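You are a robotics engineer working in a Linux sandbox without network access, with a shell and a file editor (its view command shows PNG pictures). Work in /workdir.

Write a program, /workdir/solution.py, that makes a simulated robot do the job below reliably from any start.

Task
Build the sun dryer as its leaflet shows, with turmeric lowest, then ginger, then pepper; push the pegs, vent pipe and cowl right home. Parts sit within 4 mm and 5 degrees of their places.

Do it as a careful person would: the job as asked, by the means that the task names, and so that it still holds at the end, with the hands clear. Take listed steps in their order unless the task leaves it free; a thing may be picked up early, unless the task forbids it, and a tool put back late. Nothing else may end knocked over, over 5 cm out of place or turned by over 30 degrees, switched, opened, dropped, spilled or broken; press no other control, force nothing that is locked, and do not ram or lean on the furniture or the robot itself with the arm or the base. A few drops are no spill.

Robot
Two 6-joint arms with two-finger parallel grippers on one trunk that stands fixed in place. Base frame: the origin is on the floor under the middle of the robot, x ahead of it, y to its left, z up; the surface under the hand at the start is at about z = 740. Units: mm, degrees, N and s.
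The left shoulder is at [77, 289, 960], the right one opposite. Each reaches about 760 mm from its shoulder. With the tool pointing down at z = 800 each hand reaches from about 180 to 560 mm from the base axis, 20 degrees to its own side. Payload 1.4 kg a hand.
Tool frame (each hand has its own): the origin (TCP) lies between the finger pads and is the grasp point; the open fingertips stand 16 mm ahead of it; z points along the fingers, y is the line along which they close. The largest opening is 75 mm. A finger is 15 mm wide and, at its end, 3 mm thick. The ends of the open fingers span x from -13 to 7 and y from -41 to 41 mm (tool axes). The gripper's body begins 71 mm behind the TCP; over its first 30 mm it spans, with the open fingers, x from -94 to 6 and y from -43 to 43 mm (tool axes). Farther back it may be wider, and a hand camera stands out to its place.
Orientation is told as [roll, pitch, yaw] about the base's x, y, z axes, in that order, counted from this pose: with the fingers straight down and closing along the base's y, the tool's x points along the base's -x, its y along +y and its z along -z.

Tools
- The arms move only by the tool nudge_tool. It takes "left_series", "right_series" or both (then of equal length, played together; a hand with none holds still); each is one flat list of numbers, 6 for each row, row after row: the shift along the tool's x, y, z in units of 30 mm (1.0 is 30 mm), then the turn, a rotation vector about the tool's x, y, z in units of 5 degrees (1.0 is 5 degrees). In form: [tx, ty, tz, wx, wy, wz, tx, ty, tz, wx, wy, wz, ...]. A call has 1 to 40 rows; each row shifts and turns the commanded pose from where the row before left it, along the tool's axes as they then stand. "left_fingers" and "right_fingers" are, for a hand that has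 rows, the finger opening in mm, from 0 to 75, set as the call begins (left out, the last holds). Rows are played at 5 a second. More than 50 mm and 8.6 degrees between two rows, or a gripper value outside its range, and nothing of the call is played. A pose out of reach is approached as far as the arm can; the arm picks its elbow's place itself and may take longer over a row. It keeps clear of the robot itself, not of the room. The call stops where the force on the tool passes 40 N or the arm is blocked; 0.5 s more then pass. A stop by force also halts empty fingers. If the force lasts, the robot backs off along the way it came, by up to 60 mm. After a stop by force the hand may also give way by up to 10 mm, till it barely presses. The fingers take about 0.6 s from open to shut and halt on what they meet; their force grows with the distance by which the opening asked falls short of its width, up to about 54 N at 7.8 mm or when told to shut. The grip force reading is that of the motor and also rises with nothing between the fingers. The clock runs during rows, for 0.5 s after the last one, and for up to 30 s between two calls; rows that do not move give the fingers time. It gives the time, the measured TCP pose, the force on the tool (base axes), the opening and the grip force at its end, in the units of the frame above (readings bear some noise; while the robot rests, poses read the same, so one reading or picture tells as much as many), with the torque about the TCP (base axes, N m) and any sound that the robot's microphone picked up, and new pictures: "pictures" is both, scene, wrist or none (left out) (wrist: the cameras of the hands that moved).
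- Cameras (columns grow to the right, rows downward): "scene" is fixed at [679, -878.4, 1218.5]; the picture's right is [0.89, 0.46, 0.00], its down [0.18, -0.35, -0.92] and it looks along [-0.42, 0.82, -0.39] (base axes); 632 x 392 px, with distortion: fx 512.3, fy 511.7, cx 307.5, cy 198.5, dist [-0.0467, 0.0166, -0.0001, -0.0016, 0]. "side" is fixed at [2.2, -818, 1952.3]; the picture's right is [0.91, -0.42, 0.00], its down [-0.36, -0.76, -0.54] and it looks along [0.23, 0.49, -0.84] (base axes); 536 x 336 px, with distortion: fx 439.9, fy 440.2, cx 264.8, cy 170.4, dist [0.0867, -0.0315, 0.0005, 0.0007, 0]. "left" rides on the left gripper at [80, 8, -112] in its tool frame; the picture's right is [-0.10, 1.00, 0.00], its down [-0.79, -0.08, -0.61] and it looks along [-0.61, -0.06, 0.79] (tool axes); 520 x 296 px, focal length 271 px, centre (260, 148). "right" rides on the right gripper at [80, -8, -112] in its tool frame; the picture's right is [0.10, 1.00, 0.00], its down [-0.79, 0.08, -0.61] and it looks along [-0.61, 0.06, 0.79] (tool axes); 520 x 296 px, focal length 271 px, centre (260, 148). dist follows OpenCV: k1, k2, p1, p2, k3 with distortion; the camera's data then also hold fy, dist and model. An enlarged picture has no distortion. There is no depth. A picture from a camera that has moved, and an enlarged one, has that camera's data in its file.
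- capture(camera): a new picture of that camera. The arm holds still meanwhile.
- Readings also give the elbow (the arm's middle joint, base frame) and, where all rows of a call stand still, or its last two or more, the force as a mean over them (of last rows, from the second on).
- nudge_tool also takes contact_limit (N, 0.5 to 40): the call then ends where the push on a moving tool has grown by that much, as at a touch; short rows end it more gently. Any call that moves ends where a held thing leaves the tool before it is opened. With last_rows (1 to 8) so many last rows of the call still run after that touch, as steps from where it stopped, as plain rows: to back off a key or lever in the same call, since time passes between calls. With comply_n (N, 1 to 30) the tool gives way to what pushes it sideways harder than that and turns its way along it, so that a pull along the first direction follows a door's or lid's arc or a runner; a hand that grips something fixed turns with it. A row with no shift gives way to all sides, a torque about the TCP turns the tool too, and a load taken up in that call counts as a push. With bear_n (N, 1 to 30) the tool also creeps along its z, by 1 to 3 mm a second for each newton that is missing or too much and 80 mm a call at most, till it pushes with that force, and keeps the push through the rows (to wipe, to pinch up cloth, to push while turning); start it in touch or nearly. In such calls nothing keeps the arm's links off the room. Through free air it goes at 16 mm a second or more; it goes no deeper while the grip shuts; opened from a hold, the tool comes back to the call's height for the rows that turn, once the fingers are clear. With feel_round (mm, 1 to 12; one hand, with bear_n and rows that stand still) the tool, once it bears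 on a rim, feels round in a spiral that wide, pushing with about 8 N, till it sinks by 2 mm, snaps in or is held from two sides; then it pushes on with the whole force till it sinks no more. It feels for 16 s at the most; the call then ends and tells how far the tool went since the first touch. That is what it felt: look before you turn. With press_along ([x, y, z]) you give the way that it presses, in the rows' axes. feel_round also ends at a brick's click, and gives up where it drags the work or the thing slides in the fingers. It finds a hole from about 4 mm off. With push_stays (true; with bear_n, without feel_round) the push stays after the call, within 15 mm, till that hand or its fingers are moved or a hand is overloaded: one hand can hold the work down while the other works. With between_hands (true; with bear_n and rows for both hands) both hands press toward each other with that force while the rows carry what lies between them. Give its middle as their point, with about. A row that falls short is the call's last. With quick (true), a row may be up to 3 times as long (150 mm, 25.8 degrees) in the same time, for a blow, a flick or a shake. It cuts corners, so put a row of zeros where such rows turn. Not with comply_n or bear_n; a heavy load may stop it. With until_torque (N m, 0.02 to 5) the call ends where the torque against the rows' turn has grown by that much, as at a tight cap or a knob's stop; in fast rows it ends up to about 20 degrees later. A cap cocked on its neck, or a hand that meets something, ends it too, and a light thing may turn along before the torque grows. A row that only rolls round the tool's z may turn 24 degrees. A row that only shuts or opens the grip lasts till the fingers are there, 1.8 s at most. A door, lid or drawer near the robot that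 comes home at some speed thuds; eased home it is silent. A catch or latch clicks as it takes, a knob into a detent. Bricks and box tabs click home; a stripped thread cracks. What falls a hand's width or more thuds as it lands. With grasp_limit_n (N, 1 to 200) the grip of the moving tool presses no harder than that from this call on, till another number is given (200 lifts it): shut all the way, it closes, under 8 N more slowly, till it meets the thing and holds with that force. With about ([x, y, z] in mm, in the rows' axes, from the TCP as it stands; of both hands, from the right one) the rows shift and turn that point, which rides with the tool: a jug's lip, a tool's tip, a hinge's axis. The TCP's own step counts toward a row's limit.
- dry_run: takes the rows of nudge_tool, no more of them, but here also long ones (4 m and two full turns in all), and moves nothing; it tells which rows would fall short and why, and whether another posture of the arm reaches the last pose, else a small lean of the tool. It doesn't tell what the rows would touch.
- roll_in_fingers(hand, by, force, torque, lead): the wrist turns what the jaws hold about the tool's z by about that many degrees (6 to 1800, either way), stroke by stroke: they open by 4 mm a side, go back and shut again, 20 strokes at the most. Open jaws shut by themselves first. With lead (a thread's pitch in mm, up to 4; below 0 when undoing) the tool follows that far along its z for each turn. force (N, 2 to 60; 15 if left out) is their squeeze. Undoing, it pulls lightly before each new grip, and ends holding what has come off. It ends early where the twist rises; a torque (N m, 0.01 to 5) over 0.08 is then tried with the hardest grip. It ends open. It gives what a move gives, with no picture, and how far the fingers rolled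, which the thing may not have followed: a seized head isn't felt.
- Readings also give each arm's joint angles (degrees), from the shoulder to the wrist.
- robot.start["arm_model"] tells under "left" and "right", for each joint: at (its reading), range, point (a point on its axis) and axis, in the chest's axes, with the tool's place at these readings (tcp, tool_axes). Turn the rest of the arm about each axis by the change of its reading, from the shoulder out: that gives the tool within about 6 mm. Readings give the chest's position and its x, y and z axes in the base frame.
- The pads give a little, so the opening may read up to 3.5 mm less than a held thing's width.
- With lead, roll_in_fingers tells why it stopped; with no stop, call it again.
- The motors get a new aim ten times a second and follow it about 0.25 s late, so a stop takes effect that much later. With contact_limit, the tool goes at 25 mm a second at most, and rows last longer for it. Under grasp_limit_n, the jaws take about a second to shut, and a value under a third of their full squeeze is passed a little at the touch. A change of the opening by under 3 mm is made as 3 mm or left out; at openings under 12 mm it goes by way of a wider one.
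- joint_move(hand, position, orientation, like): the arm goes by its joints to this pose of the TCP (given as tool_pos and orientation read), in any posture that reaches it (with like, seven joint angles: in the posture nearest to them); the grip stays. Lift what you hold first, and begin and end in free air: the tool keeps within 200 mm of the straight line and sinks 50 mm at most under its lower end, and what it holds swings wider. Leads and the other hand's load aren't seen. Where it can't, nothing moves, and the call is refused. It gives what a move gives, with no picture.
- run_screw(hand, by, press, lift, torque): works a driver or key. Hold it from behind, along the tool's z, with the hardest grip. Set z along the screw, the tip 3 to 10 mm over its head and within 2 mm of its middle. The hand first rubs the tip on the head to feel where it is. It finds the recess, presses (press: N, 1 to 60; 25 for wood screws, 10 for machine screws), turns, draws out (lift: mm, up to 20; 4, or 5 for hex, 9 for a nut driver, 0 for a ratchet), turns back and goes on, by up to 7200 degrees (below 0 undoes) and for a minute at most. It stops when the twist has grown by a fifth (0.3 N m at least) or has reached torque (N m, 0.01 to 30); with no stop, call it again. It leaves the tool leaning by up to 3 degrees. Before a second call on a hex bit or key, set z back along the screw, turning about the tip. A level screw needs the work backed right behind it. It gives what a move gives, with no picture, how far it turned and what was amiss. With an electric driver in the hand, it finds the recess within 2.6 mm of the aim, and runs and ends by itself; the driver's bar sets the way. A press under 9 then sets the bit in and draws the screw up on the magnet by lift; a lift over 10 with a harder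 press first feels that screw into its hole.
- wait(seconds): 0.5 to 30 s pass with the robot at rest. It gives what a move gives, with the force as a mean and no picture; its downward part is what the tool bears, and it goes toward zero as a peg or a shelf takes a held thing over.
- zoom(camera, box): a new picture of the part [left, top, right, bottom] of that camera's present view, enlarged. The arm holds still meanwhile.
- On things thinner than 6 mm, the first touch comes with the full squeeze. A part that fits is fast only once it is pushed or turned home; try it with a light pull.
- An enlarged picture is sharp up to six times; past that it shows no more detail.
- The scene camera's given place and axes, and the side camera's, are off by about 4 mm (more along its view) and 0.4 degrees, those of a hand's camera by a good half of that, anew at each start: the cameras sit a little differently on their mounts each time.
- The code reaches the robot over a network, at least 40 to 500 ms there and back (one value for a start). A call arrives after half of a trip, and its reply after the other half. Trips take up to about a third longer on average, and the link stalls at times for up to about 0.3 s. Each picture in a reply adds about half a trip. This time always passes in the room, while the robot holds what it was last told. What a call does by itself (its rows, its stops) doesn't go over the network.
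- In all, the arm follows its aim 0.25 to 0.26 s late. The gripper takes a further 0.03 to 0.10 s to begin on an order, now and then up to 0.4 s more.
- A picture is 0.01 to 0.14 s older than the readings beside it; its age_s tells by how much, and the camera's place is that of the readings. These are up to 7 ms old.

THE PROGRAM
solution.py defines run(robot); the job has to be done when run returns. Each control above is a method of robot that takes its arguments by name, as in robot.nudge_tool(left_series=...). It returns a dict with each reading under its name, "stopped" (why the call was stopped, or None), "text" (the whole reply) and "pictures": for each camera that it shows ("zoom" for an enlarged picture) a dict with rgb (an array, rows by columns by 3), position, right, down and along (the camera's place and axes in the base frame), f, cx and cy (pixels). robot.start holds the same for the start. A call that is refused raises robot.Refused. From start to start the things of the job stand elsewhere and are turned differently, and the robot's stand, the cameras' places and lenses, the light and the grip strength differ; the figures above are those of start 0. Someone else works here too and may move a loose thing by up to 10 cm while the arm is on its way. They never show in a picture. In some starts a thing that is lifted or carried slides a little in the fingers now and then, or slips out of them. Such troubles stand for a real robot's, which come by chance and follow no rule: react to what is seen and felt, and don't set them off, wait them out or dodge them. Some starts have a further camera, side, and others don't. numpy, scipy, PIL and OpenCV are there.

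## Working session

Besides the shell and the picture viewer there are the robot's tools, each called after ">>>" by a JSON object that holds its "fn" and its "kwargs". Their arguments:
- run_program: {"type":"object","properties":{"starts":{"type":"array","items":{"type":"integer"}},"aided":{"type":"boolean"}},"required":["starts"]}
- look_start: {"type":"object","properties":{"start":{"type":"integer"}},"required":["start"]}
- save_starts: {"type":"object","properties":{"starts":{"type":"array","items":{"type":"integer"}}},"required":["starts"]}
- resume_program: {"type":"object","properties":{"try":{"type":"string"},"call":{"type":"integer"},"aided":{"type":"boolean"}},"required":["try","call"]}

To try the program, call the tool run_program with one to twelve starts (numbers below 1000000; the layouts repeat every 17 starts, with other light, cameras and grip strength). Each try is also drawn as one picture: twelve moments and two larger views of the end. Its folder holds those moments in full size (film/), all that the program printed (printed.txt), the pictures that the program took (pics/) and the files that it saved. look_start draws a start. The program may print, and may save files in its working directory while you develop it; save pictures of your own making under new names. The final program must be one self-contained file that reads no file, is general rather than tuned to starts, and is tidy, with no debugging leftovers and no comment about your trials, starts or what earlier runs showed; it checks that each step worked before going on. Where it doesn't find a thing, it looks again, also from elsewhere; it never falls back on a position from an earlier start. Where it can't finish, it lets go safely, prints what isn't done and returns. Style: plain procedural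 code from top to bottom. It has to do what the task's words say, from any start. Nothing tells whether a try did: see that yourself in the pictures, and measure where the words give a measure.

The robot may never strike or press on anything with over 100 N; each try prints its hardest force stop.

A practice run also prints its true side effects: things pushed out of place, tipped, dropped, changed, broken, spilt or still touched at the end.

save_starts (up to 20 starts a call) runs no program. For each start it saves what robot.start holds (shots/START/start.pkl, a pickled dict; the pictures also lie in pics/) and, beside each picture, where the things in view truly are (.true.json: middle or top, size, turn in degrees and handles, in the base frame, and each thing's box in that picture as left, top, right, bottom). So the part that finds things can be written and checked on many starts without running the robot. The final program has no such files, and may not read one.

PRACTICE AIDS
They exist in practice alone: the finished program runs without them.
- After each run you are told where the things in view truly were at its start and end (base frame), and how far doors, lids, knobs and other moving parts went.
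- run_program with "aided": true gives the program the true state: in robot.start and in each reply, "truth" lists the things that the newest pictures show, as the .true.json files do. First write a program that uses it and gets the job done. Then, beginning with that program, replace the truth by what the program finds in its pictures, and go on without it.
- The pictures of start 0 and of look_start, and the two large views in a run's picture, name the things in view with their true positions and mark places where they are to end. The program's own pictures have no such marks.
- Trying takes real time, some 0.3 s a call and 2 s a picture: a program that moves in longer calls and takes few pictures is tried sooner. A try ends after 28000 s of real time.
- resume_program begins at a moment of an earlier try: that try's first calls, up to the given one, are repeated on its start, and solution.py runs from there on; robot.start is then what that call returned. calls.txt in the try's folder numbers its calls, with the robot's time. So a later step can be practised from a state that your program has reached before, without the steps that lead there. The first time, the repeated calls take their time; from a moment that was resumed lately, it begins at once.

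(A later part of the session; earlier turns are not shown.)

```bash
cd /workdir; cat src/90_job*
```

```text
# ---------------------------------------------------------------- the job

SURVEY = np.array([[-10, -5, 85, 78, 105, -100], [15, -5, 90, 75, 115, -90], [40, -10, 95, 70, 120, -100],
                   [60, 20, 75, 60, 110, -100], [45, 35, 55, 70, 110, -100], [25, 5, 85, 75, 90, 0],
                   [35, 10, 80, 70, 75, 90]], float)  # joint angles that hold a hand's camera high over the bench
OVER_BENCH, OVER_BACK = (0, 900, -900, 900, 0, TABLE + 175, 0), (580, 900, -900, 900, 0, TABLE + 275, 0)
BY_SIZE = ('base', 'holder', 'roof') + SIDES + PANELS + TRAYS + ('leaflet', 'pipe', 'cowl') + PEGS
MOST_SETBACKS, MOST_TRIES = 14, 10


def survey_pictures(scatter):
    """Pictures of the whole bench from high above; scatter (degrees) gives other viewpoints."""
    park_both()
    pictures = [snapshot('scene')]
    for hand in HANDS:
        poses = SURVEY + RNG.uniform(-scatter, scatter, SURVEY.shape) * (1.5, 0.7, 0.7, 0.7, 1, 2)
        for q in poses[clearance(hand, poses, gripper_balls(12), obstacles(hand)) > 25]:
            path = path_to(hand, q, 12)
            if path:
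                travel(hand, path, 12)
                pictures.append(snapshot(hand))
        park(hand)
    return pictures


def close_pictures(name):
    """Pictures from several sides of the place where a thing was last known."""
    x, y, _ = outline(name).mean(0)
    hand, pictures = HANDS[int(y < 0)], []
    for _ in range(4):
        if go_to_view(hand, box(x - 80, x + 80, y - 80, y + 80, TABLE + 20, TABLE + 120), [], (280, 450)):
            pictures.append(snapshot(hand))
            study(pictures[-1], W['things'])
    park(hand)
    return pictures


def find_rack(pictures):
    """Finds the holder with the four boards that stand in it at the start."""
    if find('rack', pictures):
        W['nodes']['holder'] = W['nodes'].pop('rack')
        W['things'][-1:] = ['holder', *IN_HOLDER]
        for name, T in IN_HOLDER.items():
            put(name, 'holder', T, spread((0.5, 0.5, 0.2), 0.3) + level_spread(name, T, 1.0, 0.3))


def still_there(pictures, name):
    """Whether pictures show a thing where it was, or show too little of that place to tell."""
    now = dict(state=dict(W['state']))
    loosen(name, level_spread(name, pose(name), *((0.7, 0.5) if name in W['seated'] else (2, 1.5))))
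    shown = by_sight(pictures, name)[0][:4]
    match = study_stored(shown, name)
    log('   still', name, len(shown), match)  # DEV
    revisit(now)
    return len(shown) < 2 or match > (POOR_MATCH if name in W['done'] else FAIR_MATCH)


def seek_again(name, pictures):
    """Searches for a part that was lost. One that was built in and lies nowhere else is only hidden in the dryer."""
    slots = [site for site in slots_for(name) if apart(site['pose'], pose(name))[0] < 200]
    pictures = close_pictures(name) + pictures
    note_seek(name, pictures)  # DEV
    found = find(name, pictures, [site['pose'] for site in slots])
    slots = [site for site in slots if found and np.less(misfit(name, site['pose']), (5, 15 if name in PEGS else 6)).all()]
    if not found and name in W['done']:
        W['things'].append(name)
        return
    W['seated'].pop(name, None)
    for site in slots[:1]:
        put(name, site['frame'], inv(pose(site['frame'])) @ pose(name), without_spin(name, spread(0.8, 0.8)))
        if 'home' in site:
            W['seated'][name] = site['home']
    if name not in W['seated']:
        W['done'].discard(name)
        W['pushed'].discard(name)


def seek(name, pictures):
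    if name in W['homes']:
        seek_again(name, pictures)
    elif name == 'holder' and name not in W['nodes']:
        find_rack(pictures)
    elif name not in IN_HOLDER or 'holder' in W['nodes']:
        find(name, pictures)


def survey(needed):
    """Looks over the bench, checks what is known and finds what isn't. It looks again from elsewhere for what is needed."""
    pictures = []
    for scatter in (6 * bool(W['setbacks']), 12, 20):
        new, sought = survey_pictures(scatter), []
        pictures = new + pictures[:16]
        for name in BY_SIZE:
            if name in W['things'] and not still_there(new, name):
                lose(name)
            if name not in W['things']:
                seek(name, pictures)
                sought.append(name)
        name_trays(pictures, [name for name in TRAYS if name in sought and name in W['things'] and name not in W['done']])
        if all(name in W['things'] for name in needed):
            still_there(new, 'shelf')
            note_bench(pictures)
            W['unseen'] += [OVER_BACK] * ('leaflet' not in W['things'])
            note_survey(pictures)  # DEV
            return
    raise Setback('not found: ' + ', '.join(name for name in needed if name not in W['things']))


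def set_aside(hand, name):
    """Puts a held part back where it came from or, failing that, on a free place."""
    tried = []
    for _ in range(4):
        sites = [W['grip']['source']] + sorted(stopover_sites(name, 4000), key=lambda site: site['cost'])[:300]
        site = next((site for site in sites if all(apart(site['pose'], T)[0] > 30 for T in tried)
                     and (site['frame'] or 'shelf') in W['things'] and like_pose(hand, name, site) is not None), None)
        if site is None:
            break
        tried.append(site['pose'])
        try:
            return put_in(hand, name, site)
        except Setback as problem:
            log('  SETBACK aside', problem)  # DEV
            if not W['held'][hand] or W['state'][hand]['gap'] < 1.5:
                return None
    for _ in range(12):
        lower = shift(z=-min(25, outline(name)[:, 2].min() - TABLE + 3)) @ pose(hand)
        if not joint_room(hand, joints_for(hand, lower)) > 0 or not glide(hand, lower, 4, contact_limit=8):
            break
    relax(hand)
    return set_fingers(hand, W['grip']['openings'])


def free_hands():
    """Leaves both hands empty and clear of the work, whatever state a step was left in."""
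    for hand in HANDS:
        name = W['held'][hand]
        if name and W['state'][hand]['gap'] > 1.5:
            set_aside(hand, name)
        if W['held'][hand]:
            put(name, None, pose(name), np.eye(6))
            W['held'][hand] = None
            lose(name)
        if pose(hand)[2, 3] < TABLE + 260:
            relax(hand)
            balls, boxes = gripper_balls(W['state'][hand]['gap']), obstacles(hand)
            poses = np.array([shift(z=up) @ pose(hand) @ shift(z=-back) for up, back in ((40, 0), (25, 20), (0, 40), (20, 0))])
            gaps = np.minimum(clearance(hand, joints_for(hand, poses), balls, boxes), 12)
            if gaps.max() > -20:
                glide(hand, poses[gaps.argmax()], 6, contact_limit=20)


def move(name, plan):
    log('PLAN', name, plan['hand'], plan['costs'], plan['target']['frame'], tw(plan['poses']))  # DEV
    checkpoint(name)  # DEV
    W['grip'] = plan
    take(name, plan)
    put_in(plan['hand'], name, plan['target'])


def prepare():
    """Plans the steps. Small parts to which the growing dryer would bar the way are first moved to handier places."""
    steps = plan_steps()
    W['homes'] = {name: step['home'] for name, step in steps.items()}
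    log('front', heading(W['homes']['back']), {name: round(step['cost']) for name, step in steps.items()})  # DEV
    for name in PUSH_FITS:
        endings, later = steps[name]['endings'], steps[name]['boxes']
        if all(plan['costs'] > 40 for plan in direct_plans(name, site_of(name), endings, later)):
            plans = relays(name, site_of(name), boxes_for(name), endings, later)
            if plans:
                move(name, cheapest(plans))
    W['planned'] = True


def is_home(name):
    if name not in W['seated'] or (name in PUSH_FITS and name not in W['pushed']):
        return False
    mm, degrees = misfit(name, pose('base') @ W['homes'][name])
    log('  home?', name, mm, degrees)  # DEV
    return mm < (2.8 if name in TRAYS else 3.3) and (degrees < 4.2 or name in PEGS)


def advance(name):
    """Does the next thing that brings a part toward its home."""
    W['tries'][name] += 1
    if is_home(name):
        W['done'].add(name)
        for peg in PEGS if name in (PEGS[-1], STEPS[-1]) else ():
            inspect_peg(peg)
    elif name in PEGS and name in W['seated'] and misfit(name, pose('base') @ W['seated'][name])[0] < 24:
        pinch_home(name)
    else:
        move(name, choose_plan(name))


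def build():
    """Works through the steps. After a setback it frees the hands, looks over the bench and, if it hasn't begun, plans anew."""
    while len(W['done']) < len(STEPS):
        name = next(name for name in STEPS if name not in W['done'])
        if W['tries'][name] >= MOST_TRIES:
            raise Setback(f'the {name} did not come to sit in its place')
        try:
            if W['upset'] or name not in W['things']:
                free_hands()
                survey(('base', name) if W['seated'] else ('base',) + STEPS)
                W.update(upset=False, planned=bool(W['seated']))
            elif not W['planned']:
                prepare()
            else:
                advance(name)
        except Setback as problem:
            log('SETBACK', name, problem)  # DEV
            W.update(upset=True, setbacks=W['setbacks'] + 1)
            if W['setbacks'] > MOST_SETBACKS:
                raise


def run(robot):
    W['robot'] = robot
    W['robot'] = dev_start(robot)  # DEV
    start_filter(robot.start)
    W.update(things=['shelf'], unseen=[OVER_BENCH, OVER_BACK], homes={}, seated={}, pushed=set(), done=set(),
             tries=dict.fromkeys(STEPS, 0), snaps=0, setbacks=0, upset=True, planned=False)
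    for stint in (build, free_hands, park_both):
        try:
            stint()
        except Setback as problem:
            print('Stopped:', problem)
    left_over = [name for name in STEPS if name not in W['done']]
    print('Not done: ' + ', '.join(left_over) if left_over else 'The dryer is built.')
    dev_end()  # DEV
```

```bash
cd /workdir; cat src/60_plan* src/65_sites*
```

```text
# ---------------------------------------------------------------- clearance

ROOM = [(-200, 1000, -1500, 1500, 0, TABLE, 0), (850, 1000, -1500, 1500, 0, 2000, 0)]  # the bench and the wall
ARM_BALLS = ((0, [(0, 0, -70, 50), (10, 0, -10, 55)]),
             (1, [(0, 0, z, 38) for z in (60, 110, 160, 210)] + [(0, 0, 264, 52)]),
             (2, [(x, 0, 60, 38) for x in (30, 75, 120, 165, 205)] + [(245, 0, 60, 46)]),
             (3, [(35, 0, 40, 40), (74, 0, 40, 44)]),
             (5, [(-44, 0, -170, 38), (-44, 0, -135, 34), (-44, 0, -105, 36), (-76, 0, -100, 20), (86, 0, -122, 27)]
              + [(x, 0, -123, 15) for x in (-5, 13, 31, 49, 67)]))
PARK = np.array([-35.0, -10, 85, 70, 90, 0])
TRAVEL_ROOM = 16.0
JOINT_WEIGHTS = np.array([1, 1, 1, 0.6, 0.5, 0.35])


def arm_balls(hand, q):
    """Centres and radii of the balls that stand for an arm, down to its gripper's body."""
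    frames = link_frames(hand, q, pose('mount ' + hand))
    centres = [apply(frames[link], np.array(balls)[:, :3]) for link, balls in ARM_BALLS]
    return np.concatenate(centres, -2), np.array([ball[3] for _, balls in ARM_BALLS for ball in balls], float)


def gripper_balls(gap):
    """Balls (x, y, z, radius) that stand for the fingers and their guide, in the tool's frame."""
    balls = [(-60, 13, -52, 13), (-83, 13, -60, 12)]
    for z in (14.5, 10, 4, -3, -11, -20, -31, -47):
        front, radius = np.interp(z, (-37, 16), (-45, -5)), np.interp(z, (-59, -37, 16), (27, 20, 3)) / 2
        balls += [(x, radius, z, radius) for x in np.linspace(front + radius, 7 - radius, 3)]
    balls = np.array(balls) + (0, gap / 2, 0, 0)
    guide = [(x, y, -76, 19) for x in (-80, -56, -32, -8) for y in (12, 34 + gap / 4)]
    balls = np.vstack([balls, guide])
    return np.vstack([balls, balls * (1, -1, 1, 1)])


def load_balls(name, T):
    """Small balls over the outline of a thing that has the pose T."""
    points = []
    for limits in model_of(name)['boxes']:
        low, high, inset = limits[0:6:2] + 3, limits[1:6:2] - 3, 0.2 * limits[6] * np.array([1, 1, 0])
        points += itertools.product(*[np.linspace(a, b, int(np.ceil(max(b - a - 5, 0) / 26)) + 1)
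                                      for a, b in zip(low + inset, high - inset)])
    return np.column_stack([apply(T, points), np.full(len(points), 3.0)])


def thing_boxes(name, T):
    return [(T, limits, 0.0) for limits in model_of(name)['boxes']]


def obstacles(hand, leave_out=(), other_arm=True):
    """What a hand must keep clear of, as (frame, limits, padding)."""
    found = [(np.eye(4), np.array(limits, float), 0.0) for limits in ROOM + W['unseen']]
    for name in W['things']:
        if name not in leave_out:
            found += thing_boxes(name, pose(name))
    other = OTHER[hand]
    q = true_joints(other) if other_arm else PARK
    centres, radii = arm_balls(other, q)
    found += [(shift(*centre), np.zeros(7), radius + 15) for centre, radius in zip(centres, radii)]
    tool = link_frames(other, q, pose('mount ' + other))[5]
    return found + [(tool, np.array([-90, 5, -55, 55, -90, 10, 0.0]), 15.0)]


def gaps_to(centres, radii, boxes):
    """For each set of balls (N, K, 3), the least distance to the boxes, up to 40 mm."""
    least = np.full(len(centres), 40.0)
    if not len(centres):
        return least
    centres = centres.astype(np.float32)
    low, high = centres.min(0) - radii[:, None] - 40, centres.max(0) + radii[:, None] + 40
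    for T, limits, padding in boxes:
        half = (limits[1:6:2] - limits[0:6:2]) / 2
        middle, extent = apply(T, limits[0:6:2] + half)[0], np.abs(T[:3, :3]) @ half + padding
        near = ((low < middle + extent) & (high > middle - extent)).all(1)
        if near.any():
            beyond = np.abs((centres[:, near] - middle.astype(np.float32)) @ T[:3, :3].astype(np.float32))
            beyond = np.maximum(beyond - (half - limits[6] * np.array([1, 1, 0])).astype(np.float32), 0)
            across = np.maximum(np.hypot(beyond[..., 0], beyond[..., 1]) - limits[6], 0)
            least = np.minimum(least, (np.hypot(across, beyond[..., 2]) - radii[near]).min(1) - padding)
    return least


def joints_for(hand, T):
    return solve_joints(hand, T, pose('mount ' + hand))


def tool_at(hand, q):
    return link_frames(hand, q, pose('mount ' + hand))[5]


def joint_room(hand, q):
    """Degrees to the nearest joint limit; negative out of reach."""
    both = np.stack([q, q - W['x'][W['arms'][hand]][:6]])
    return np.nan_to_num(np.minimum(both - JOINT_MIN, JOINT_MAX - both).min(-1).min(0), nan=-99)


def clearance(hand, q, balls, boxes, least_room=0):
    """Least distance (mm) of an arm, with the given balls on its tool, from the boxes and from itself; -99 out of reach."""
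    result = np.full(len(q), -99.0)
    reached = np.flatnonzero(joint_room(hand, q) > least_room)
    for part in np.array_split(reached, len(reached) // 400 + 1):
        arm, radii = arm_balls(hand, q[part])
        centres = np.concatenate([arm, apply(tool_at(hand, q[part]), balls[:, :3])], 1)
        radii = np.r_[radii + 3, balls[:, 3]]
        outer = np.r_[19, np.arange(25, len(radii), 5)]
        own = np.linalg.norm(centres[:, outer, None] - arm[:, None, :12], axis=-1) - radii[outer, None] - radii[:12]
        result[part] = np.minimum(gaps_to(centres[:, 2:], radii[2:], boxes), own.min((1, 2), initial=40))
    return result


# ---------------------------------------------------------------- paths

def leg_is_free(hand, a, b, ends, balls, boxes, upright, narrow):
    """Whether the straight way in joint space is clear; within narrow (mm) of the path's ends, their own room will do."""
    q = np.linspace(a, b, int(np.linalg.norm((b - a) * JOINT_WEIGHTS) / 1.2) + 3)
    tool = tool_at(hand, q)
    tilts = np.zeros(1) if upright is None else np.degrees(np.arccos(np.clip(tool[:, 2, :3] @ upright, -1, 1)))
    if tilts.max() > max(9, tilts[0] + 1, tilts[-1] + 1):
        return False
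    need = np.min([room - 0.7 + 0.12 * np.maximum(np.linalg.norm(tool[:, :3, 3] - at, axis=1) - narrow, 0) for at, room in ends], 0)
    most = min(TRAVEL_ROOM, 4 + 0.06 * np.linalg.norm(ends[0][0] - ends[1][0]))
    return (clearance(hand, q, balls, boxes, -20) > np.minimum(need, most)).all()


def sample_stops(hand, start, goal, upright, count, wide):
    """Joint angles for possible stops on the way: above and behind both ends, and scattered between them."""
    ends = tool_at(hand, np.array([start, goal]))
    raised = (shift(z=np.array([15, 30, 50, 75, 100, 130, 160.0]))[:, None] @ ends).reshape(-1, 4, 4)
    backed = (ends @ shift(z=-np.array([20, 40, 70.0]))[:, None]).reshape(-1, 4, 4)
    T = tool_at(hand, start + (goal - start) * np.clip(RNG.uniform(-0.4, 1.4, (count, 1)), 0, 1))
    size = wide * RNG.uniform(0.2, 1, (count, 1))
    if upright is None:
        lean = RNG.normal(0, 0.3, (count, 3)) * size
    else:
        lean = np.cross(T[:, :3, :3] @ upright, (0, 0, 1))
    T[:, :3, :3] = (turn('z', RNG.normal(0, 25, count) * size[:, 0])[:, :3, :3] @ Rotation.from_rotvec(lean).as_matrix()
                    @ T[:, :3, :3])
    T[:, :3, 3] += np.column_stack([RNG.normal(0, 70, (count, 2)), RNG.uniform(-20, 220, count)]) * size
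    return joints_for(hand, np.concatenate([raised, backed, T]))


def way_out(hand, q, room, balls, boxes):
    """Joint angles of the stops on a short, straight way from a tight spot into the open, if there is one."""
    T, distances = tool_at(hand, q), np.arange(6, 170, 6.0)
    directions = np.vstack([(0, 0, 1), -T[:3, 2], turn('z', np.arange(0, 360, 45.0))[:, :3, :3] @ (0.9, 0, 0.43)])
    stops = joints_for(hand, shift(*(distances[:, None, None] * directions).T) @ T)
    rooms = clearance(hand, stops.reshape(-1, 6), balls, boxes).reshape(len(directions), -1)
    works = (np.minimum.accumulate(rooms, 1) > room - 1) & (rooms > TRAVEL_ROOM + 6)
    costs = np.where(works, np.outer([1, 1.2] + [2] * 8, distances), np.inf)
    direction, count = np.unravel_index(costs.argmin(), costs.shape)
    return [q, *stops[direction, count::-6][::-1]] if works.any() else [q]


def search_way(hand, start, goal, balls, boxes, upright):
    """Joint angles of the stops of a clear way through sampled poses, or None."""
    rooms = clearance(hand, np.array([start, goal]), balls, boxes, -20)
    ends = list(zip(tool_at(hand, np.array([start, goal]))[:, :3, 3], rooms))
    if leg_is_free(hand, start, goal, ends, balls, boxes, upright, 0):
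        return [start, goal]
    for count, wide, narrow in ((120, 1.0, 0), (300, 1.0, 40), (400, 1.6, 90)):
        stops = sample_stops(hand, start, goal, upright, count, wide)
        room = clearance(hand, stops, balls, boxes)
        keep = (room > TRAVEL_ROOM + 6) | ((np.arange(len(stops)) < 20) & (room > rooms.min() - 1))
        stops = np.vstack([start, goal, stops[keep & (joint_room(hand, stops) > 1)][:130]])
        lengths = np.linalg.norm((stops[:, None] - stops) * JOINT_WEIGHTS, axis=2) ** 2 / 25 + 8
        free, failures = set(), np.zeros(len(stops))
        for _ in range(120):
            total, before = dijkstra(lengths + 4 * (failures[:, None] + failures), indices=1, return_predecessors=True)
            if np.isinf(total[0]):
                break
            route = [0]
            while route[-1] != 1:
                route.append(before[route[-1]])
            for a, b in zip(route, route[1:]):
                if (a, b) not in free and not leg_is_free(hand, stops[a], stops[b], ends, balls, boxes, upright, narrow):
                    lengths[a, b] = lengths[b, a] = np.inf
                    failures[[a, b]] += 1
                    break
                free.add((a, b))
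                lengths[a, b] = lengths[b, a] = min(lengths[a, b], 8)
            else:
                return list(stops[route])
    return None


def find_path(hand, start, goal, balls, boxes, upright=None):
    """Joint angles of the stops of a clear way, or None. upright is a tool direction that has to stay up."""
    rooms = clearance(hand, np.array([start, goal]), balls, boxes, -20)
    if joint_room(hand, goal) < -1 or rooms[1] < -3:
        return None
    ends = list(zip(tool_at(hand, np.array([start, goal]))[:, :3, 3], rooms))
    if leg_is_free(hand, start, goal, ends, balls, boxes, upright, 80 * (np.linalg.norm(ends[0][0] - ends[1][0]) < 80)):
        return [start, goal]
    first, last = [way_out(hand, q, room, balls, boxes) if room < TRAVEL_ROOM + 3 else [q] for q, room in zip((start, goal), rooms)]
    middle = search_way(hand, first[-1], last[-1], balls, boxes, upright)
    if middle is None:
        return None
    stops, path = first[1:] + middle[1:-1] + last[::-1], [start]
    while stops:
        skip = next((k for k in range(len(stops) - 1, 0, -1) if leg_is_free(hand, path[-1], stops[k], ends, balls, boxes, upright, 0)), 0)
        path, stops = path + [stops[skip]], stops[skip + 1:]
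    return path


# ---------------------------------------------------------------- grasps

def grasp_table(points, across, tilts, width, play, bite=10):
    """Tool poses on a thing: the fingers close along its axis `across`, lean about it and reach `bite` past a point.

    Each point comes with a cost; play is the room beside each open finger."""
    poses, costs = [], []
    for (x, y, z, cost), tilt, flip in itertools.product(points, tilts, (0, 180)):
        poses.append(shift(x, y, z) @ turn('z', 90 * (across == 'x')) @ turn('y', tilt) @ turn('z', flip) @ DOWN
                     @ shift(z=bite - 16))
        costs.append(cost + abs(tilt) / 30)
    return dict(poses=np.array(poses), costs=np.array(costs), widths=np.full(len(poses), width),
                openings=np.full(len(poses), width + 2 * play))


def join_grasps(*tables):
    return {key: np.concatenate([table[key] for table in tables]) for key in tables[0]}


SPINS = turn('z', np.arange(0, 360, 15.0))
PANEL_GRASPS = grasp_table([(x, 0, 124 - depth, abs(x) / 10 + cost) for x in (-54, -36, -18, 0, 18, 36, 54)
                            for depth, cost in ((26, 0), (16, 1.5), (8, 3), (4, 5), (0, 8))], 'y', range(-84, 85, 6), 6, 4)
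GRASPS = {
    'side': join_grasps(
        grasp_table([(0, y, z, abs(y) / 8 + (z - 122) / 6) for y in (-8, 0, 8) for z in (122, 134, 146)]
                    + [(0, -40, 113, 8), (0, 40, 113, 8)], 'x', range(-90, 91, 5), 16, 7),
        grasp_table([(0, 0, 140, 8), (0, 0, 146, 10), (-3.5, 0, 142, 16), (3.5, 0, 142, 16)], 'y', range(-80, 81, 5), 36, 7, 6)),
    'back': PANEL_GRASPS, 'pane': PANEL_GRASPS,
    'tray': grasp_table([(x, -45.7, z, abs(x) / 15 + (z - 12) / 2) for x in range(-48, 49, 12) for z in (12, 14)],
                        'y', range(-48, 49, 6), 6.6, 4, 4),
    'roof': grasp_table([(0, 0, z, z - 20) for z in (20, 22, 24)], 'y', range(0, 46, 5), 38, 7, 6),
    'peg': join_grasps(
        grasp_table([(x, 0, z, z + (-10 - x) / 3) for x in (-10, -13) for z in (0, 1.5, 3)], 'y', range(-60, 61, 5), 14, 6, 4.5),
        *[grasp_table([(-9, 0, 0, 12)], 'x', (-tilt, tilt), 18, 3.5, -1 - 4.95 * np.cos(np.radians(tilt - 45)))
          for tilt in range(20, 71, 5)]),  # by the head's two ends, with the fingertips just short of the shaft
    'pipe': grasp_table([(0, 0, z, abs(z - 40) / 4) for z in (24, 34, 40, 45)], 'y', range(0, 181, 5), 29.2, 7, 7),
    'cowl': grasp_table([(0, 0, 17, 0)], 'y', range(0, 66, 5), 48, 7, 8)}
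GRASPS['roof'] = join_grasps(*[dict(GRASPS['roof'], poses=spin @ GRASPS['roof']['poses']) for spin in SPINS[:12]])
ALIKE = {'side': np.eye(4)[None], 'back': SPINS[::12], 'pane': SPINS[::12], 'tray': SPINS[::12], 'roof': SPINS[::12],
         'peg': turn('x', np.arange(0, 360, 90.0)), 'pipe': SPINS, 'cowl': SPINS}  # turns that leave a part as it was
# ---------------------------------------------------------------- where things are taken and set

# The parts' places on the base, in the leaflet's order. The base is alike both ways round.
SEATS = {'side 1': shift(-80, 0, 20), 'side 2': turn('z', 180) @ shift(-80, 0, 20), 'back': shift(0, 58, 20),
         'turmeric': shift(z=50), 'ginger': shift(z=82), 'pepper': shift(z=114), 'pane': shift(0, -58, 20),
         'roof': shift(z=145), 'peg 1': shift(-88, 0, 164), 'peg 2': turn('z', 180) @ shift(-88, 0, 164),
         'pipe': shift(z=159), 'cowl': shift(z=203.2)}
STEPS = tuple(SEATS)
SIDES, PANELS, PEGS = ('side 1', 'side 2'), ('back', 'pane'), ('peg 1', 'peg 2')
PUSH_FITS = PEGS + ('pipe', 'cowl')
# A part's way in, as offsets from its seat: where it is looked at, just before the mouth, just inside it, and on.
INTO_SLOT = [(0, 0, 30), (0, 0, 24), (0, 0, 11)]
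INTO_GROOVES = [(0, 0, 135), (0, 0, 129), (0, 0, 115), (0, 0, 80), (0, 0, 40)]
WAYS_IN = {'side': INTO_SLOT, 'back': INTO_GROOVES, 'pane': INTO_GROOVES,
           'tray': [(0, -132, 3), (0, -124, 3), (0, -106, 3), (0, -92, 3), (0, -45, 3), (0, 0, 3)],
           'roof': [(0, 0, 45), (0, 0, 39), (0, 0, 24)], 'peg': [(-36, 0, 16), (-33, 0, 0.5), (-21, 0, 0.5)],
           'pipe': [(0, 0, 24), (0, 0, 18), (0, 0, 5)], 'cowl': [(0, 0, 20), (0, 0, 14), (0, 0, 3)]}
WAYS_OUT = {'tray': [(0, 0, 18), (0, -35, 18), (0, -70, 18)]}  # the empty hand's
RISE = [(0, 0, 18), (0, 0, 42)]


def bench_site(T):
    """A place on the bench, with the offsets that a hand passes with and without the thing; they avoid the shelf's edge."""
    out = np.clip(pose('shelf')[0, 3] + 45 - T[0, 3], 0, 40)
    return dict(frame=None, seat=T, pose=T, loaded=np.array([(out, 0, 44), (0, 0, 16)]),
                empty=np.add(RISE, [(0, 0, 0), (out, 0, 0)]), cost=0)


def holder_site(seat):
    return dict(bench_site(pose('holder') @ seat), frame='holder', seat=seat, loaded=np.array(INTO_SLOT, float))


def seat_site(name, home, short=0):
    """A place in the dryer. A peg is let go some way short of its home, where the fingers are clear of the tenon."""
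    T = pose('base') @ home @ shift(-short)
    return dict(frame='base', seat=home @ shift(-short), home=home, pose=T, cost=short / 4,
                loaded=np.add(WAYS_IN[KIND[name]], (short, 0, 0)) @ T[:3, :3].T,
                empty=np.array(WAYS_OUT.get(KIND[name], RISE)) @ T[:3, :3].T)


def site_of(name):
    """The site where a thing stands now."""
    if name in W['seated']:
        return dict(seat_site(name, W['seated'][name]), pose=pose(name))
    if W['nodes'][name]['parent'] == 'holder':
        return dict(holder_site(IN_HOLDER[name]), pose=pose(name))
    return bench_site(pose(name))


def is_taken(name, seat):
    return any(other != name and apart(seat, taken)[0] < 0.5 for other, taken in W['seated'].items())


def slots_for(name):
    """The sites in the dryer and in the holder where a part may be standing."""
    homes = [SEATS[panel] for panel in PANELS] if name in PANELS else [W['homes'][name]]
    shorts = range(0, 25, 6) if name in PEGS else (0,)
    sites = [seat_site(name, home, short) for home in homes if not is_taken(name, home) for short in shorts]
    return sites + ([holder_site(IN_HOLDER[name])] if name in IN_HOLDER else [])


def target_sites(name, home):
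    return [seat_site(name, home, short) for short in ((8, 14, 19) if name in PEGS else (0,))]


def stopover_sites(name, count):
    """Free places where a part can be set down to be taken anew."""
    if name in PANELS:
        return [holder_site(IN_HOLDER[name])] + [seat_site(name, SEATS[panel]) for panel in PANELS if not is_taken(name, SEATS[panel])]
    T = (shift(RNG.uniform(200, 580, count), RNG.uniform(-480, 480, count), TABLE) @ turn('z', RNG.uniform(0, 360, count))
         @ REST_POSES[KIND[name]][0])
    balls = load_balls(name, np.eye(4))
    centres = apply(T, balls[:, :3])
    on_bench = (centres[..., :2] @ W['bench'][:, :2].T + W['bench'][:, 2]).max((1, 2)) < -15
    boxes = [(np.eye(4), np.array(limits, float), 0.0) for limits in W['unseen']]
    boxes += [b for other in W['things'] if other != name for b in thing_boxes(other, pose(other))]
    gaps = np.where(on_bench, gaps_to(centres, balls[:, 3], boxes), 0)
    return [dict(bench_site(place), cost=(40 - gap) / 2) for place, gap in zip(T, gaps) if gap > 14]


def reach_at(hand, name, site, poses):
    """Joint angles along a site's ways for each like pose of the thing and each grasp, and the room they leave."""
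    offsets = np.vstack([np.zeros(3), site['empty'], site['loaded']])
    q = joints_for(hand, shift(*offsets.T)[:, None, None] @ (site['pose'] @ ALIKE[KIND[name]][:, None] @ poses))
    return q, joint_room(hand, q).min(0)


def rate_grasps(hand, name, site, grasps, boxes, least=0.8):
    """Cost, by like pose and grasp, of handling a thing at a site; infinite where it can't be done."""
    q, room = reach_at(hand, name, site, grasps['poses'])
    gaps = np.where(room > least + 0.7, 40.0, -99.0)
    for k, (width, opening) in itertools.product(range(len(q)), set(zip(grasps['widths'], grasps['openings']))):
        empty, alive = k <= len(site['empty']), (gaps > least) & (grasps['widths'] == width)
        gaps[alive] = np.minimum(gaps[alive], clearance(hand, q[k][alive], gripper_balls(opening if empty else width),
                                                        boxes + (thing_boxes(name, site['pose']) if empty else [])))
    costs = 50 / (np.maximum(room, 0) + 2) + 12 / (np.maximum(gaps - least, 0) + 1) + site['cost']
    return np.where(gaps > least, costs, np.inf)


def usable_grasps(hand, name, site, grasps, boxes):
    """Those grasps that serve at a site, the best first, with its cost added and turned to the best like pose."""
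    grasps = subset(grasps, reach_at(hand, name, site, grasps['poses'])[1].max(0) > 1.5)
    costs = rate_grasps(hand, name, site, grasps, boxes)
    grasps = dict(grasps, costs=grasps['costs'] + costs.min(0), poses=ALIKE[KIND[name]][costs.argmin(0)] @ grasps['poses'])
    return subset(grasps, np.argsort(grasps['costs'])[:np.isfinite(grasps['costs']).sum()])


def transfers(hand, name, grasps, source, boxes, target):
    """Plans for taking a thing at the source with some of the grasps, which all serve at the target."""
    grasps = usable_grasps(hand, name, source, grasps, boxes)
    return [dict(subset(grasps, k), hand=hand, source=source, target=target, approach=grasps['poses'][k], slant=0,
                 hover=source['empty'][0], lift=source['loaded'][::-1]) for k in range(min(4, len(grasps['costs'])))]


def edge_plans(name, endings, boxes):
    """Plans for a board that has fallen over: the fingers come at an edge along their own line, at a slant if need be."""
    plans, source, likes = [], holder_site(IN_HOLDER[name]), ALIKE[KIND[name]]
    if name in PANELS:
        likes = np.concatenate([likes, likes @ shift(z=124) @ turn('x', 180)])
    for (hand, grasps, target), like, slant in itertools.product(
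            endings + endings_at(name, [dict(source, cost=20)], boxes), likes, range(-32, 33, 8)):
        grasps = subset(grasps, grasps['widths'] < 20)
        approach, lift = like @ grasps['poses'] @ turn('x', slant), 45 + 2.5 * abs(slant)
        T = pose(name) @ approach
        q = joints_for(hand, np.array([T, T @ shift(z=-25), T @ shift(z=-45), shift(z=lift) @ T]))
        room = joint_room(hand, q).min(0)
        gaps = np.where(room > 1.5, 40.0, -99.0)
        balls = gripper_balls(grasps['openings'].max(initial=0) + abs(slant) / 2)
        for k in range(len(q)):
            own = thing_boxes(name, pose(name)) * (k < 3)
            gaps[gaps > 1] = np.minimum(gaps[gaps > 1], clearance(hand, q[k][gaps > 1], balls, boxes[hand] + own))
        plans += [dict(subset(grasps, k), hand=hand, source=source, target=target, approach=approach[k], slant=abs(slant),
                       hover=-25 * T[k, :3, 2], lift=[(0, 0, lift / 3), (0, 0, lift)],
                       costs=grasps['costs'][k] + 50 / room[k] + 12 / gaps[k] + abs(slant) / 2 + 10 * (like[2, 2] < 0))
                  for k in np.flatnonzero(gaps > 1)]
    return plans


def best_reach(hand, name, grasps, places):
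    """For each of many poses of a thing, the most joint room that one of the grasps leaves above it."""
    poses = (ALIKE[KIND[name]][:, None] @ grasps['poses'][:40]).reshape(-1, 4, 4)
    poses = RNG.permutation(poses[(places[0] @ poses)[:, 2, 2] < -0.3])[:40]
    return joint_room(hand, joints_for(hand, shift(z=25) @ places[:, None] @ poses)).max(1, initial=-99)


def relays(name, source, boxes, endings, later):
    """Plans for bringing a thing to a stopover from which, among the later boxes, an ending (hand, grasps, target) can be had."""
    starts = {hand: usable_grasps(hand, name, source, GRASPS[KIND[name]], boxes[hand]) for hand in HANDS}
    stops = [stop for stop in stopover_sites(name, 4000)[:400] if apart(stop['pose'], source['pose'])[0] > 5]
    if not stops or not endings:
        return []
    places = np.array([stop['pose'] for stop in stops])
    reach = np.minimum(np.max([best_reach(hand, name, starts[hand], places) for hand in HANDS], 0),
                       np.max([best_reach(hand, name, grasps, places) for hand, grasps, _ in endings], 0))
    plans = []
    for k in np.argsort([stop['cost'] for stop in stops] - np.minimum(reach, 20))[:60]:
        firsts = [plan for hand in HANDS for plan in transfers(
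            hand, name, usable_grasps(hand, name, stops[k], subset(starts[hand], slice(150)), boxes[hand]),
            source, boxes[hand], stops[k])]
        onward = [plan['costs'] for hand, grasps, target in (endings if firsts else [])
                  for plan in transfers(hand, name, subset(grasps, slice(150)), stops[k], later[hand], target)]
        plans += [dict(plan, costs=plan['costs'] + min(onward)) for plan in (firsts if onward else [])]
        if len(plans) > 24:
            break
    return plans


def endings_at(name, targets, boxes):
    endings = [(hand, usable_grasps(hand, name, target, GRASPS[KIND[name]], boxes[hand]), target)
               for hand in HANDS for target in targets]
    return [ending for ending in endings if len(ending[1]['costs'])]


def direct_plans(name, source, endings, boxes):
    return [plan for hand, grasps, target in endings for plan in transfers(hand, name, grasps, source, boxes[hand], target)]


def cheapest(plans):
    """The best of some plans; after setbacks, chance has a growing share in the choice."""
    if not plans:
        raise Setback('no grasp was found that serves both where it lies and where it goes')
    return min(plans, key=lambda plan: plan['costs'] * RNG.uniform(1, 1 + 0.1 * W['setbacks']))


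def boxes_for(name):
    return {hand: obstacles(hand, [name], False) for hand in HANDS}


def choose_plan(name):
    """The hand and grasp with which to take a part: straight to its seat if that can be done, else to a stopover."""
    source, boxes = site_of(name), boxes_for(name)
    endings = endings_at(name, target_sites(name, W['homes'][name]), boxes)
    plans = direct_plans(name, source, endings, boxes) or relays(name, source, boxes, endings, boxes)
    return cheapest(plans or (edge_plans(name, endings, boxes) if name in IN_HOLDER and not source['frame'] else []))


def rehearse(degrees):
    """Goes through the steps in thought, with the dryer turned on its base and the farther side set first.

    Gives for each step the part's home, what will be in the way, the endings and the cost."""
    kept, steps = {key: W[key].copy() for key in ('x', 'P', 'nodes', 'seated')}, {}
    homes = {name: turn('z', degrees) @ seat for name, seat in SEATS.items()}
    homes.update(zip(SIDES, sorted([SEATS[side] for side in SIDES], key=lambda seat: -(pose('base') @ seat)[0, 3])))
    for name, home in homes.items():
        boxes = boxes_for(name)
        endings = endings_at(name, target_sites(name, home), boxes)
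        detour = (1000 if name == 'pane' else 60) + min([grasps['costs'][0] for _, grasps, _ in endings], default=5000)
        cost = min([plan['costs'] for plan in direct_plans(name, site_of(name), endings, boxes)], default=detour)
        steps[name] = dict(home=home, boxes=boxes, endings=endings, cost=cost)
        W['seated'][name] = home
        put(name, 'base', home, np.eye(6))
    W.update(kept)
    return steps


def plan_steps():
    """Chooses which way the dryer is to face and which peg goes where."""
    rehearsals, steps = [rehearse(0), rehearse(180)], {}
    for names in (PEGS, [name for name in STEPS if name not in PEGS]):
        best = np.argmin([sum(rehearsal[name]['cost'] for name in names) for rehearsal in rehearsals])
        steps.update({name: rehearsals[best][name] for name in names})
    return steps


def finger_depth(poses, x, y, z):
    """How far the deepest of some points on a plane lies inside a finger's outline, for each tool pose."""
    points = apply(inv(poses), np.array(list(itertools.product([x], np.linspace(*y, 7), np.linspace(*z, 7)))))
    across, along = points[..., 0], points[..., 2]
    return np.minimum(np.minimum(16 - along, 7 - across), 0.8 * (across + 5) + 0.6 * (16 - along)).max(1)


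def pinch_poses(count):
    """Tool poses in a peg's seat with one finger behind its head and the other on the tenon, beside its tip; and their costs."""
    lean, tilt, yaw, y, z = RNG.uniform((-75, -14, -20, -10, -4), (75, 14, 20, 10, 10), (count, 5)).T
    poses = (shift(-1, y, z) @ turn('z', yaw) @ turn('y', tilt) @ turn('x', lean) @ turn('z', RNG.choice((-90, 90), count))
             @ DOWN @ shift(z=-16))
    above_roof = apply(poses, box(-5, 7, -24, 24, 16, 16))[..., 2].min(1) + 7
    margins = np.min([finger_depth(poses, -18, (-7, 7), (-7, 7)) - 2, finger_depth(poses, 16, (-18, 18), (-7, 11.5)) - 2, above_roof]
                     + [-finger_depth(poses, x, (-3.5, 3.5), (-3.5, 3.5)) for x in (16, 26)], 0)
    keep = margins > 1.5
    return poses[keep], (np.hypot(tilt, yaw) / 6 + np.abs(lean) / 60 + 10 / np.clip(margins, 1, 3))[keep]
```

```bash
cd /workdir; cat dev/sum.sh; cat dev/moved.py; grep -n -i "peg\|pinch\|SETBACK" runs/045_start241/log.txt | head -80
```

```text
#!/bin/bash
# usage: sum.sh runprefix
for d in /workdir/runs/$1_*; do echo "== $(basename $d) L$(( ${d##*start} % 17 )): $(tr '\n' '|' < $d/printed.txt | cut -c1-200)"; grep -E 'SETBACK|VERDICT|SEEK|DROPPED' $d/log.txt -n | cut -c1-170; done
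# fault injection: my own program's belief of the base is shifted once
_go_near=go_near
def go_near(hand,poses,gap=None):
    s=DEV['s']
    if not DEV.get('shifted') and ((s==245 and W['held'][hand]=='side 1') or (s==247 and 'side 1' in W['seated'])):
        DEV['shifted']=1;old=pose('base');W['nodes']['base']=dict(W['nodes']['base'],pose=shift(-25,45)@W['nodes']['base']['pose']);log('DROPPED belief')
        if s==245 and W['grip']['target']['frame']=='base': poses=shift(-25,45)@poses
    _go_near(hand,poses,gap)
176:      fit right f271 peg 1 m0.98 n50 w4.2 d1.1mm 2.8deg
177:      fit right f271 peg 1 m1.00 n47 w0.6 d0.4mm 0.8deg
178:      fit right f271 peg 1 m0.94 n47 w0.4 d0.4mm 0.1deg
179:      fit left f271 peg 1 m0.99 n43 w0.4 d0.4mm 0.2deg
180:   candidate peg 1 [ 271.57  -73.02  747.      0.      0.   -161.02] 0.91 257.15
181:      fit right f271 peg 1 m0.58 n52 w3.7 d2.5mm 8.3deg
182:      fit right f271 peg 1 m0.49 n55 w4.3 d3.3mm 4.4deg
183:      fit right f271 peg 1 m0.61 n53 w4.0 d3.2mm 4.9deg
184:      fit left f271 peg 1 m0.61 n45 w3.7 d2.6mm 4.8deg
185:   candidate peg 1 [260.69 -75.42 747.     0.     0.    15.  ] 0.55 255.60
186:      fit left f271 peg 1 m0.97 n30 w0.5 d0.1mm 0.1deg
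187:      fit scene f512 peg 1 m0.93 n19 w0.2 d0.1mm 0.0deg
188:      fit right f271 peg 1 m1.00 n15 w0.3 d0.3mm 0.0deg
189:      fit right f271 peg 2 m1.00 n59 w4.4 d1.7mm 7.5deg
190:      fit left f271 peg 2 m0.98 n48 w0.6 d0.4mm 0.2deg
191:      fit right f271 peg 2 m0.93 n51 w0.5 d0.8mm 0.1deg
192:      fit right f271 peg 2 m0.94 n41 w0.4 d0.4mm 0.1deg
193:   candidate peg 2 [ 296.15 -265.84  747.      0.      0.    142.2 ] 0.90 271.09
194:      fit right f271 peg 2 m0.63 n56 w4.4 d0.5mm 4.2deg
195:      fit right f271 peg 2 m0.44 n47 w0.6 d1.1mm 0.4deg
196:      fit left f271 peg 2 m0.46 n44 w0.6 d1.4mm 0.0deg
197:      fit right f271 peg 2 m0.38 n42 w0.5 d1.5mm 0.4deg
198:   candidate peg 2 [ 287.27 -259.72  747.      0.      0.    -34.17] 0.47 261.43
199:      fit right f271 peg 2 m0.91 n41 w0.4 d0.6mm 0.0deg
200:      fit scene f512 peg 2 m0.90 n19 w0.1 d0.2mm 0.0deg
207:front 180.00 {'peg 1': 36, 'peg 2': 18, 'side 1': 65, 'side 2': 64, 'back': 9, 'turmeric': 18, 'ginger': 14, 'pepper': 21, 'pane': 24, 'roof': 13, 'pipe': 15, 'cowl': 8}
227:      fit scene f512 peg 1 m0.93 n19 w0.1 d0.1mm 0.0deg
228:      fit scene f512 peg 2 m0.90 n19 w0.1 d0.2mm 0.0deg
310:      fit scene f512 peg 1 m0.93 n19 w0.1 d0.1mm 0.0deg
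311:      fit scene f512 peg 2 m0.90 n19 w0.1 d0.1mm 0.0deg
320:      fit right f271 peg 1 m0.97 n71 w0.4 d0.3mm 0.2deg
395:      fit scene f512 peg 1 m0.94 n19 w0.1 d0.0mm 0.0deg
396:      fit scene f512 peg 2 m0.90 n19 w0.1 d0.1mm 0.0deg
403:      fit right f271 peg 1 m0.92 n13 w0.3 d0.0mm 0.0deg
529:      fit scene f512 peg 1 m0.93 n19 w0.1 d0.0mm 0.0deg
530:      fit scene f512 peg 2 m0.90 n19 w0.1 d0.1mm 0.0deg
594:      fit scene f512 peg 1 m0.94 n19 w0.1 d0.0mm 0.0deg
595:      fit scene f512 peg 2 m0.90 n19 w0.1 d0.1mm 0.0deg
670:      fit scene f512 peg 1 m0.94 n19 w0.1 d0.0mm 0.0deg
671:      fit scene f512 peg 2 m0.90 n19 w0.1 d0.1mm 0.0deg
815:      fit scene f512 peg 1 m0.94 n19 w0.1 d0.0mm 0.0deg
816:      fit scene f512 peg 2 m0.90 n19 w0.1 d0.1mm 0.0deg
978:      fit scene f512 peg 1 m0.95 n19 w0.1 d0.0mm 0.0deg
979:      fit scene f512 peg 2 m0.90 n19 w0.1 d0.0mm 0.0deg
987:      fit left f271 peg 1 m0.98 n22 w0.3 d0.2mm 0.0deg
988:      fit left f271 peg 2 m0.93 n28 w0.2 d0.1mm 0.0deg
1147:      fit scene f512 peg 1 m0.97 n29 w0.1 d0.0mm 0.0deg
1148:      fit scene f512 peg 2 m0.90 n19 w0.1 d0.1mm 0.0deg
1315:      fit scene f512 peg 1 m0.97 n29 w0.1 d0.0mm 0.0deg
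1336:SETBACK pepper the pepper was not where it had been seen
1432:      fit left f271 peg 1 m0.97 n35 w0.3 d0.9mm 0.1deg
1438:      fit left f271 peg 2 m0.96 n23 w0.2 d0.1mm 0.0deg
1447:      fit left f271 peg 1 m0.97 n61 w0.4 d0.4mm 0.0deg
1450:      fit left f271 peg 2 m0.97 n42 w0.3 d0.3mm 0.0deg
1463:      fit left f271 peg 1 m0.98 n47 w0.3 d0.3mm 0.0deg
1467:      fit left f271 peg 2 m0.95 n34 w0.2 d0.1mm 0.0deg
1517:      fit right f271 peg 1 m0.96 n59 w1.5 d0.4mm 0.5deg
1518:      fit right f271 peg 1 m0.90 n54 w0.6 d0.2mm 0.0deg
1519:      fit left f271 peg 1 m1.00 n54 w0.4 d0.6mm 0.1deg
1520:      fit right f271 peg 1 m0.83 n39 w0.3 d0.6mm 0.2deg
1521:   still peg 1 4 0.88
1522:      fit right f271 peg 2 m0.93 n53 w1.5 d0.6mm 0.1deg
1523:      fit right f271 peg 2 m0.83 n41 w0.5 d0.5mm 0.3deg
1524:      fit left f271 peg 2 m0.92 n38 w0.4 d0.4mm 0.1deg
1525:      fit right f271 peg 2 m0.88 n41 w0.4 d0.5mm 0.3deg
1526:   still peg 2 4 0.84
1550:      fit scene f512 peg 1 m0.97 n29 w0.1 d0.1mm 0.0deg
1551:      fit scene f512 peg 2 m0.91 n19 w0.1 d0.1mm 0.0deg
1730:      fit scene f512 peg 1 m0.97 n29 w0.1 d0.1mm 0.0deg
1731:      fit scene f512 peg 2 m0.90 n19 w0.1 d0.1mm 0.0deg
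1892:      fit scene f512 peg 1 m0.97 n29 w0.1 d0.1mm 0.0deg
1893:      fit scene f512 peg 2 m0.90 n19 w0.1 d0.1mm 0.0deg
2034:PLAN peg 1 right 37.60 base [  -9.    -10.89   18.86 -110.41 -110.41  -29.58]
2035:== checkpoint peg 1 call 511 cpu 46 wall 942
2060:      fit right f979 peg 1 m0.83 n353 w2.7 d0.7mm 0.8deg
2061:      fit scene f3050 peg 1 m0.99 n168 w0.8 d0.2mm 0.1deg
2062:  place peg 1 [0.83 0.99] (np.float64(0.15593283754589968), np.float64(0.5796361533284545))
2063:    truth peg 1 in base [-175.15   55.42    7.68] est [-174.68   56.36    7.13] yaw -161.00 est -160.70 tilt 0 [740.0, 754.0] [47.0, 14.0, 14.0]
2068:      fit right f819 peg 1 m0.93 n225 w2.7 d1.5mm 0.1deg
2069:  place peg 1 [0.93] (np.float64(0.5534447013810416), np.float64(0.10012125246383889))
```

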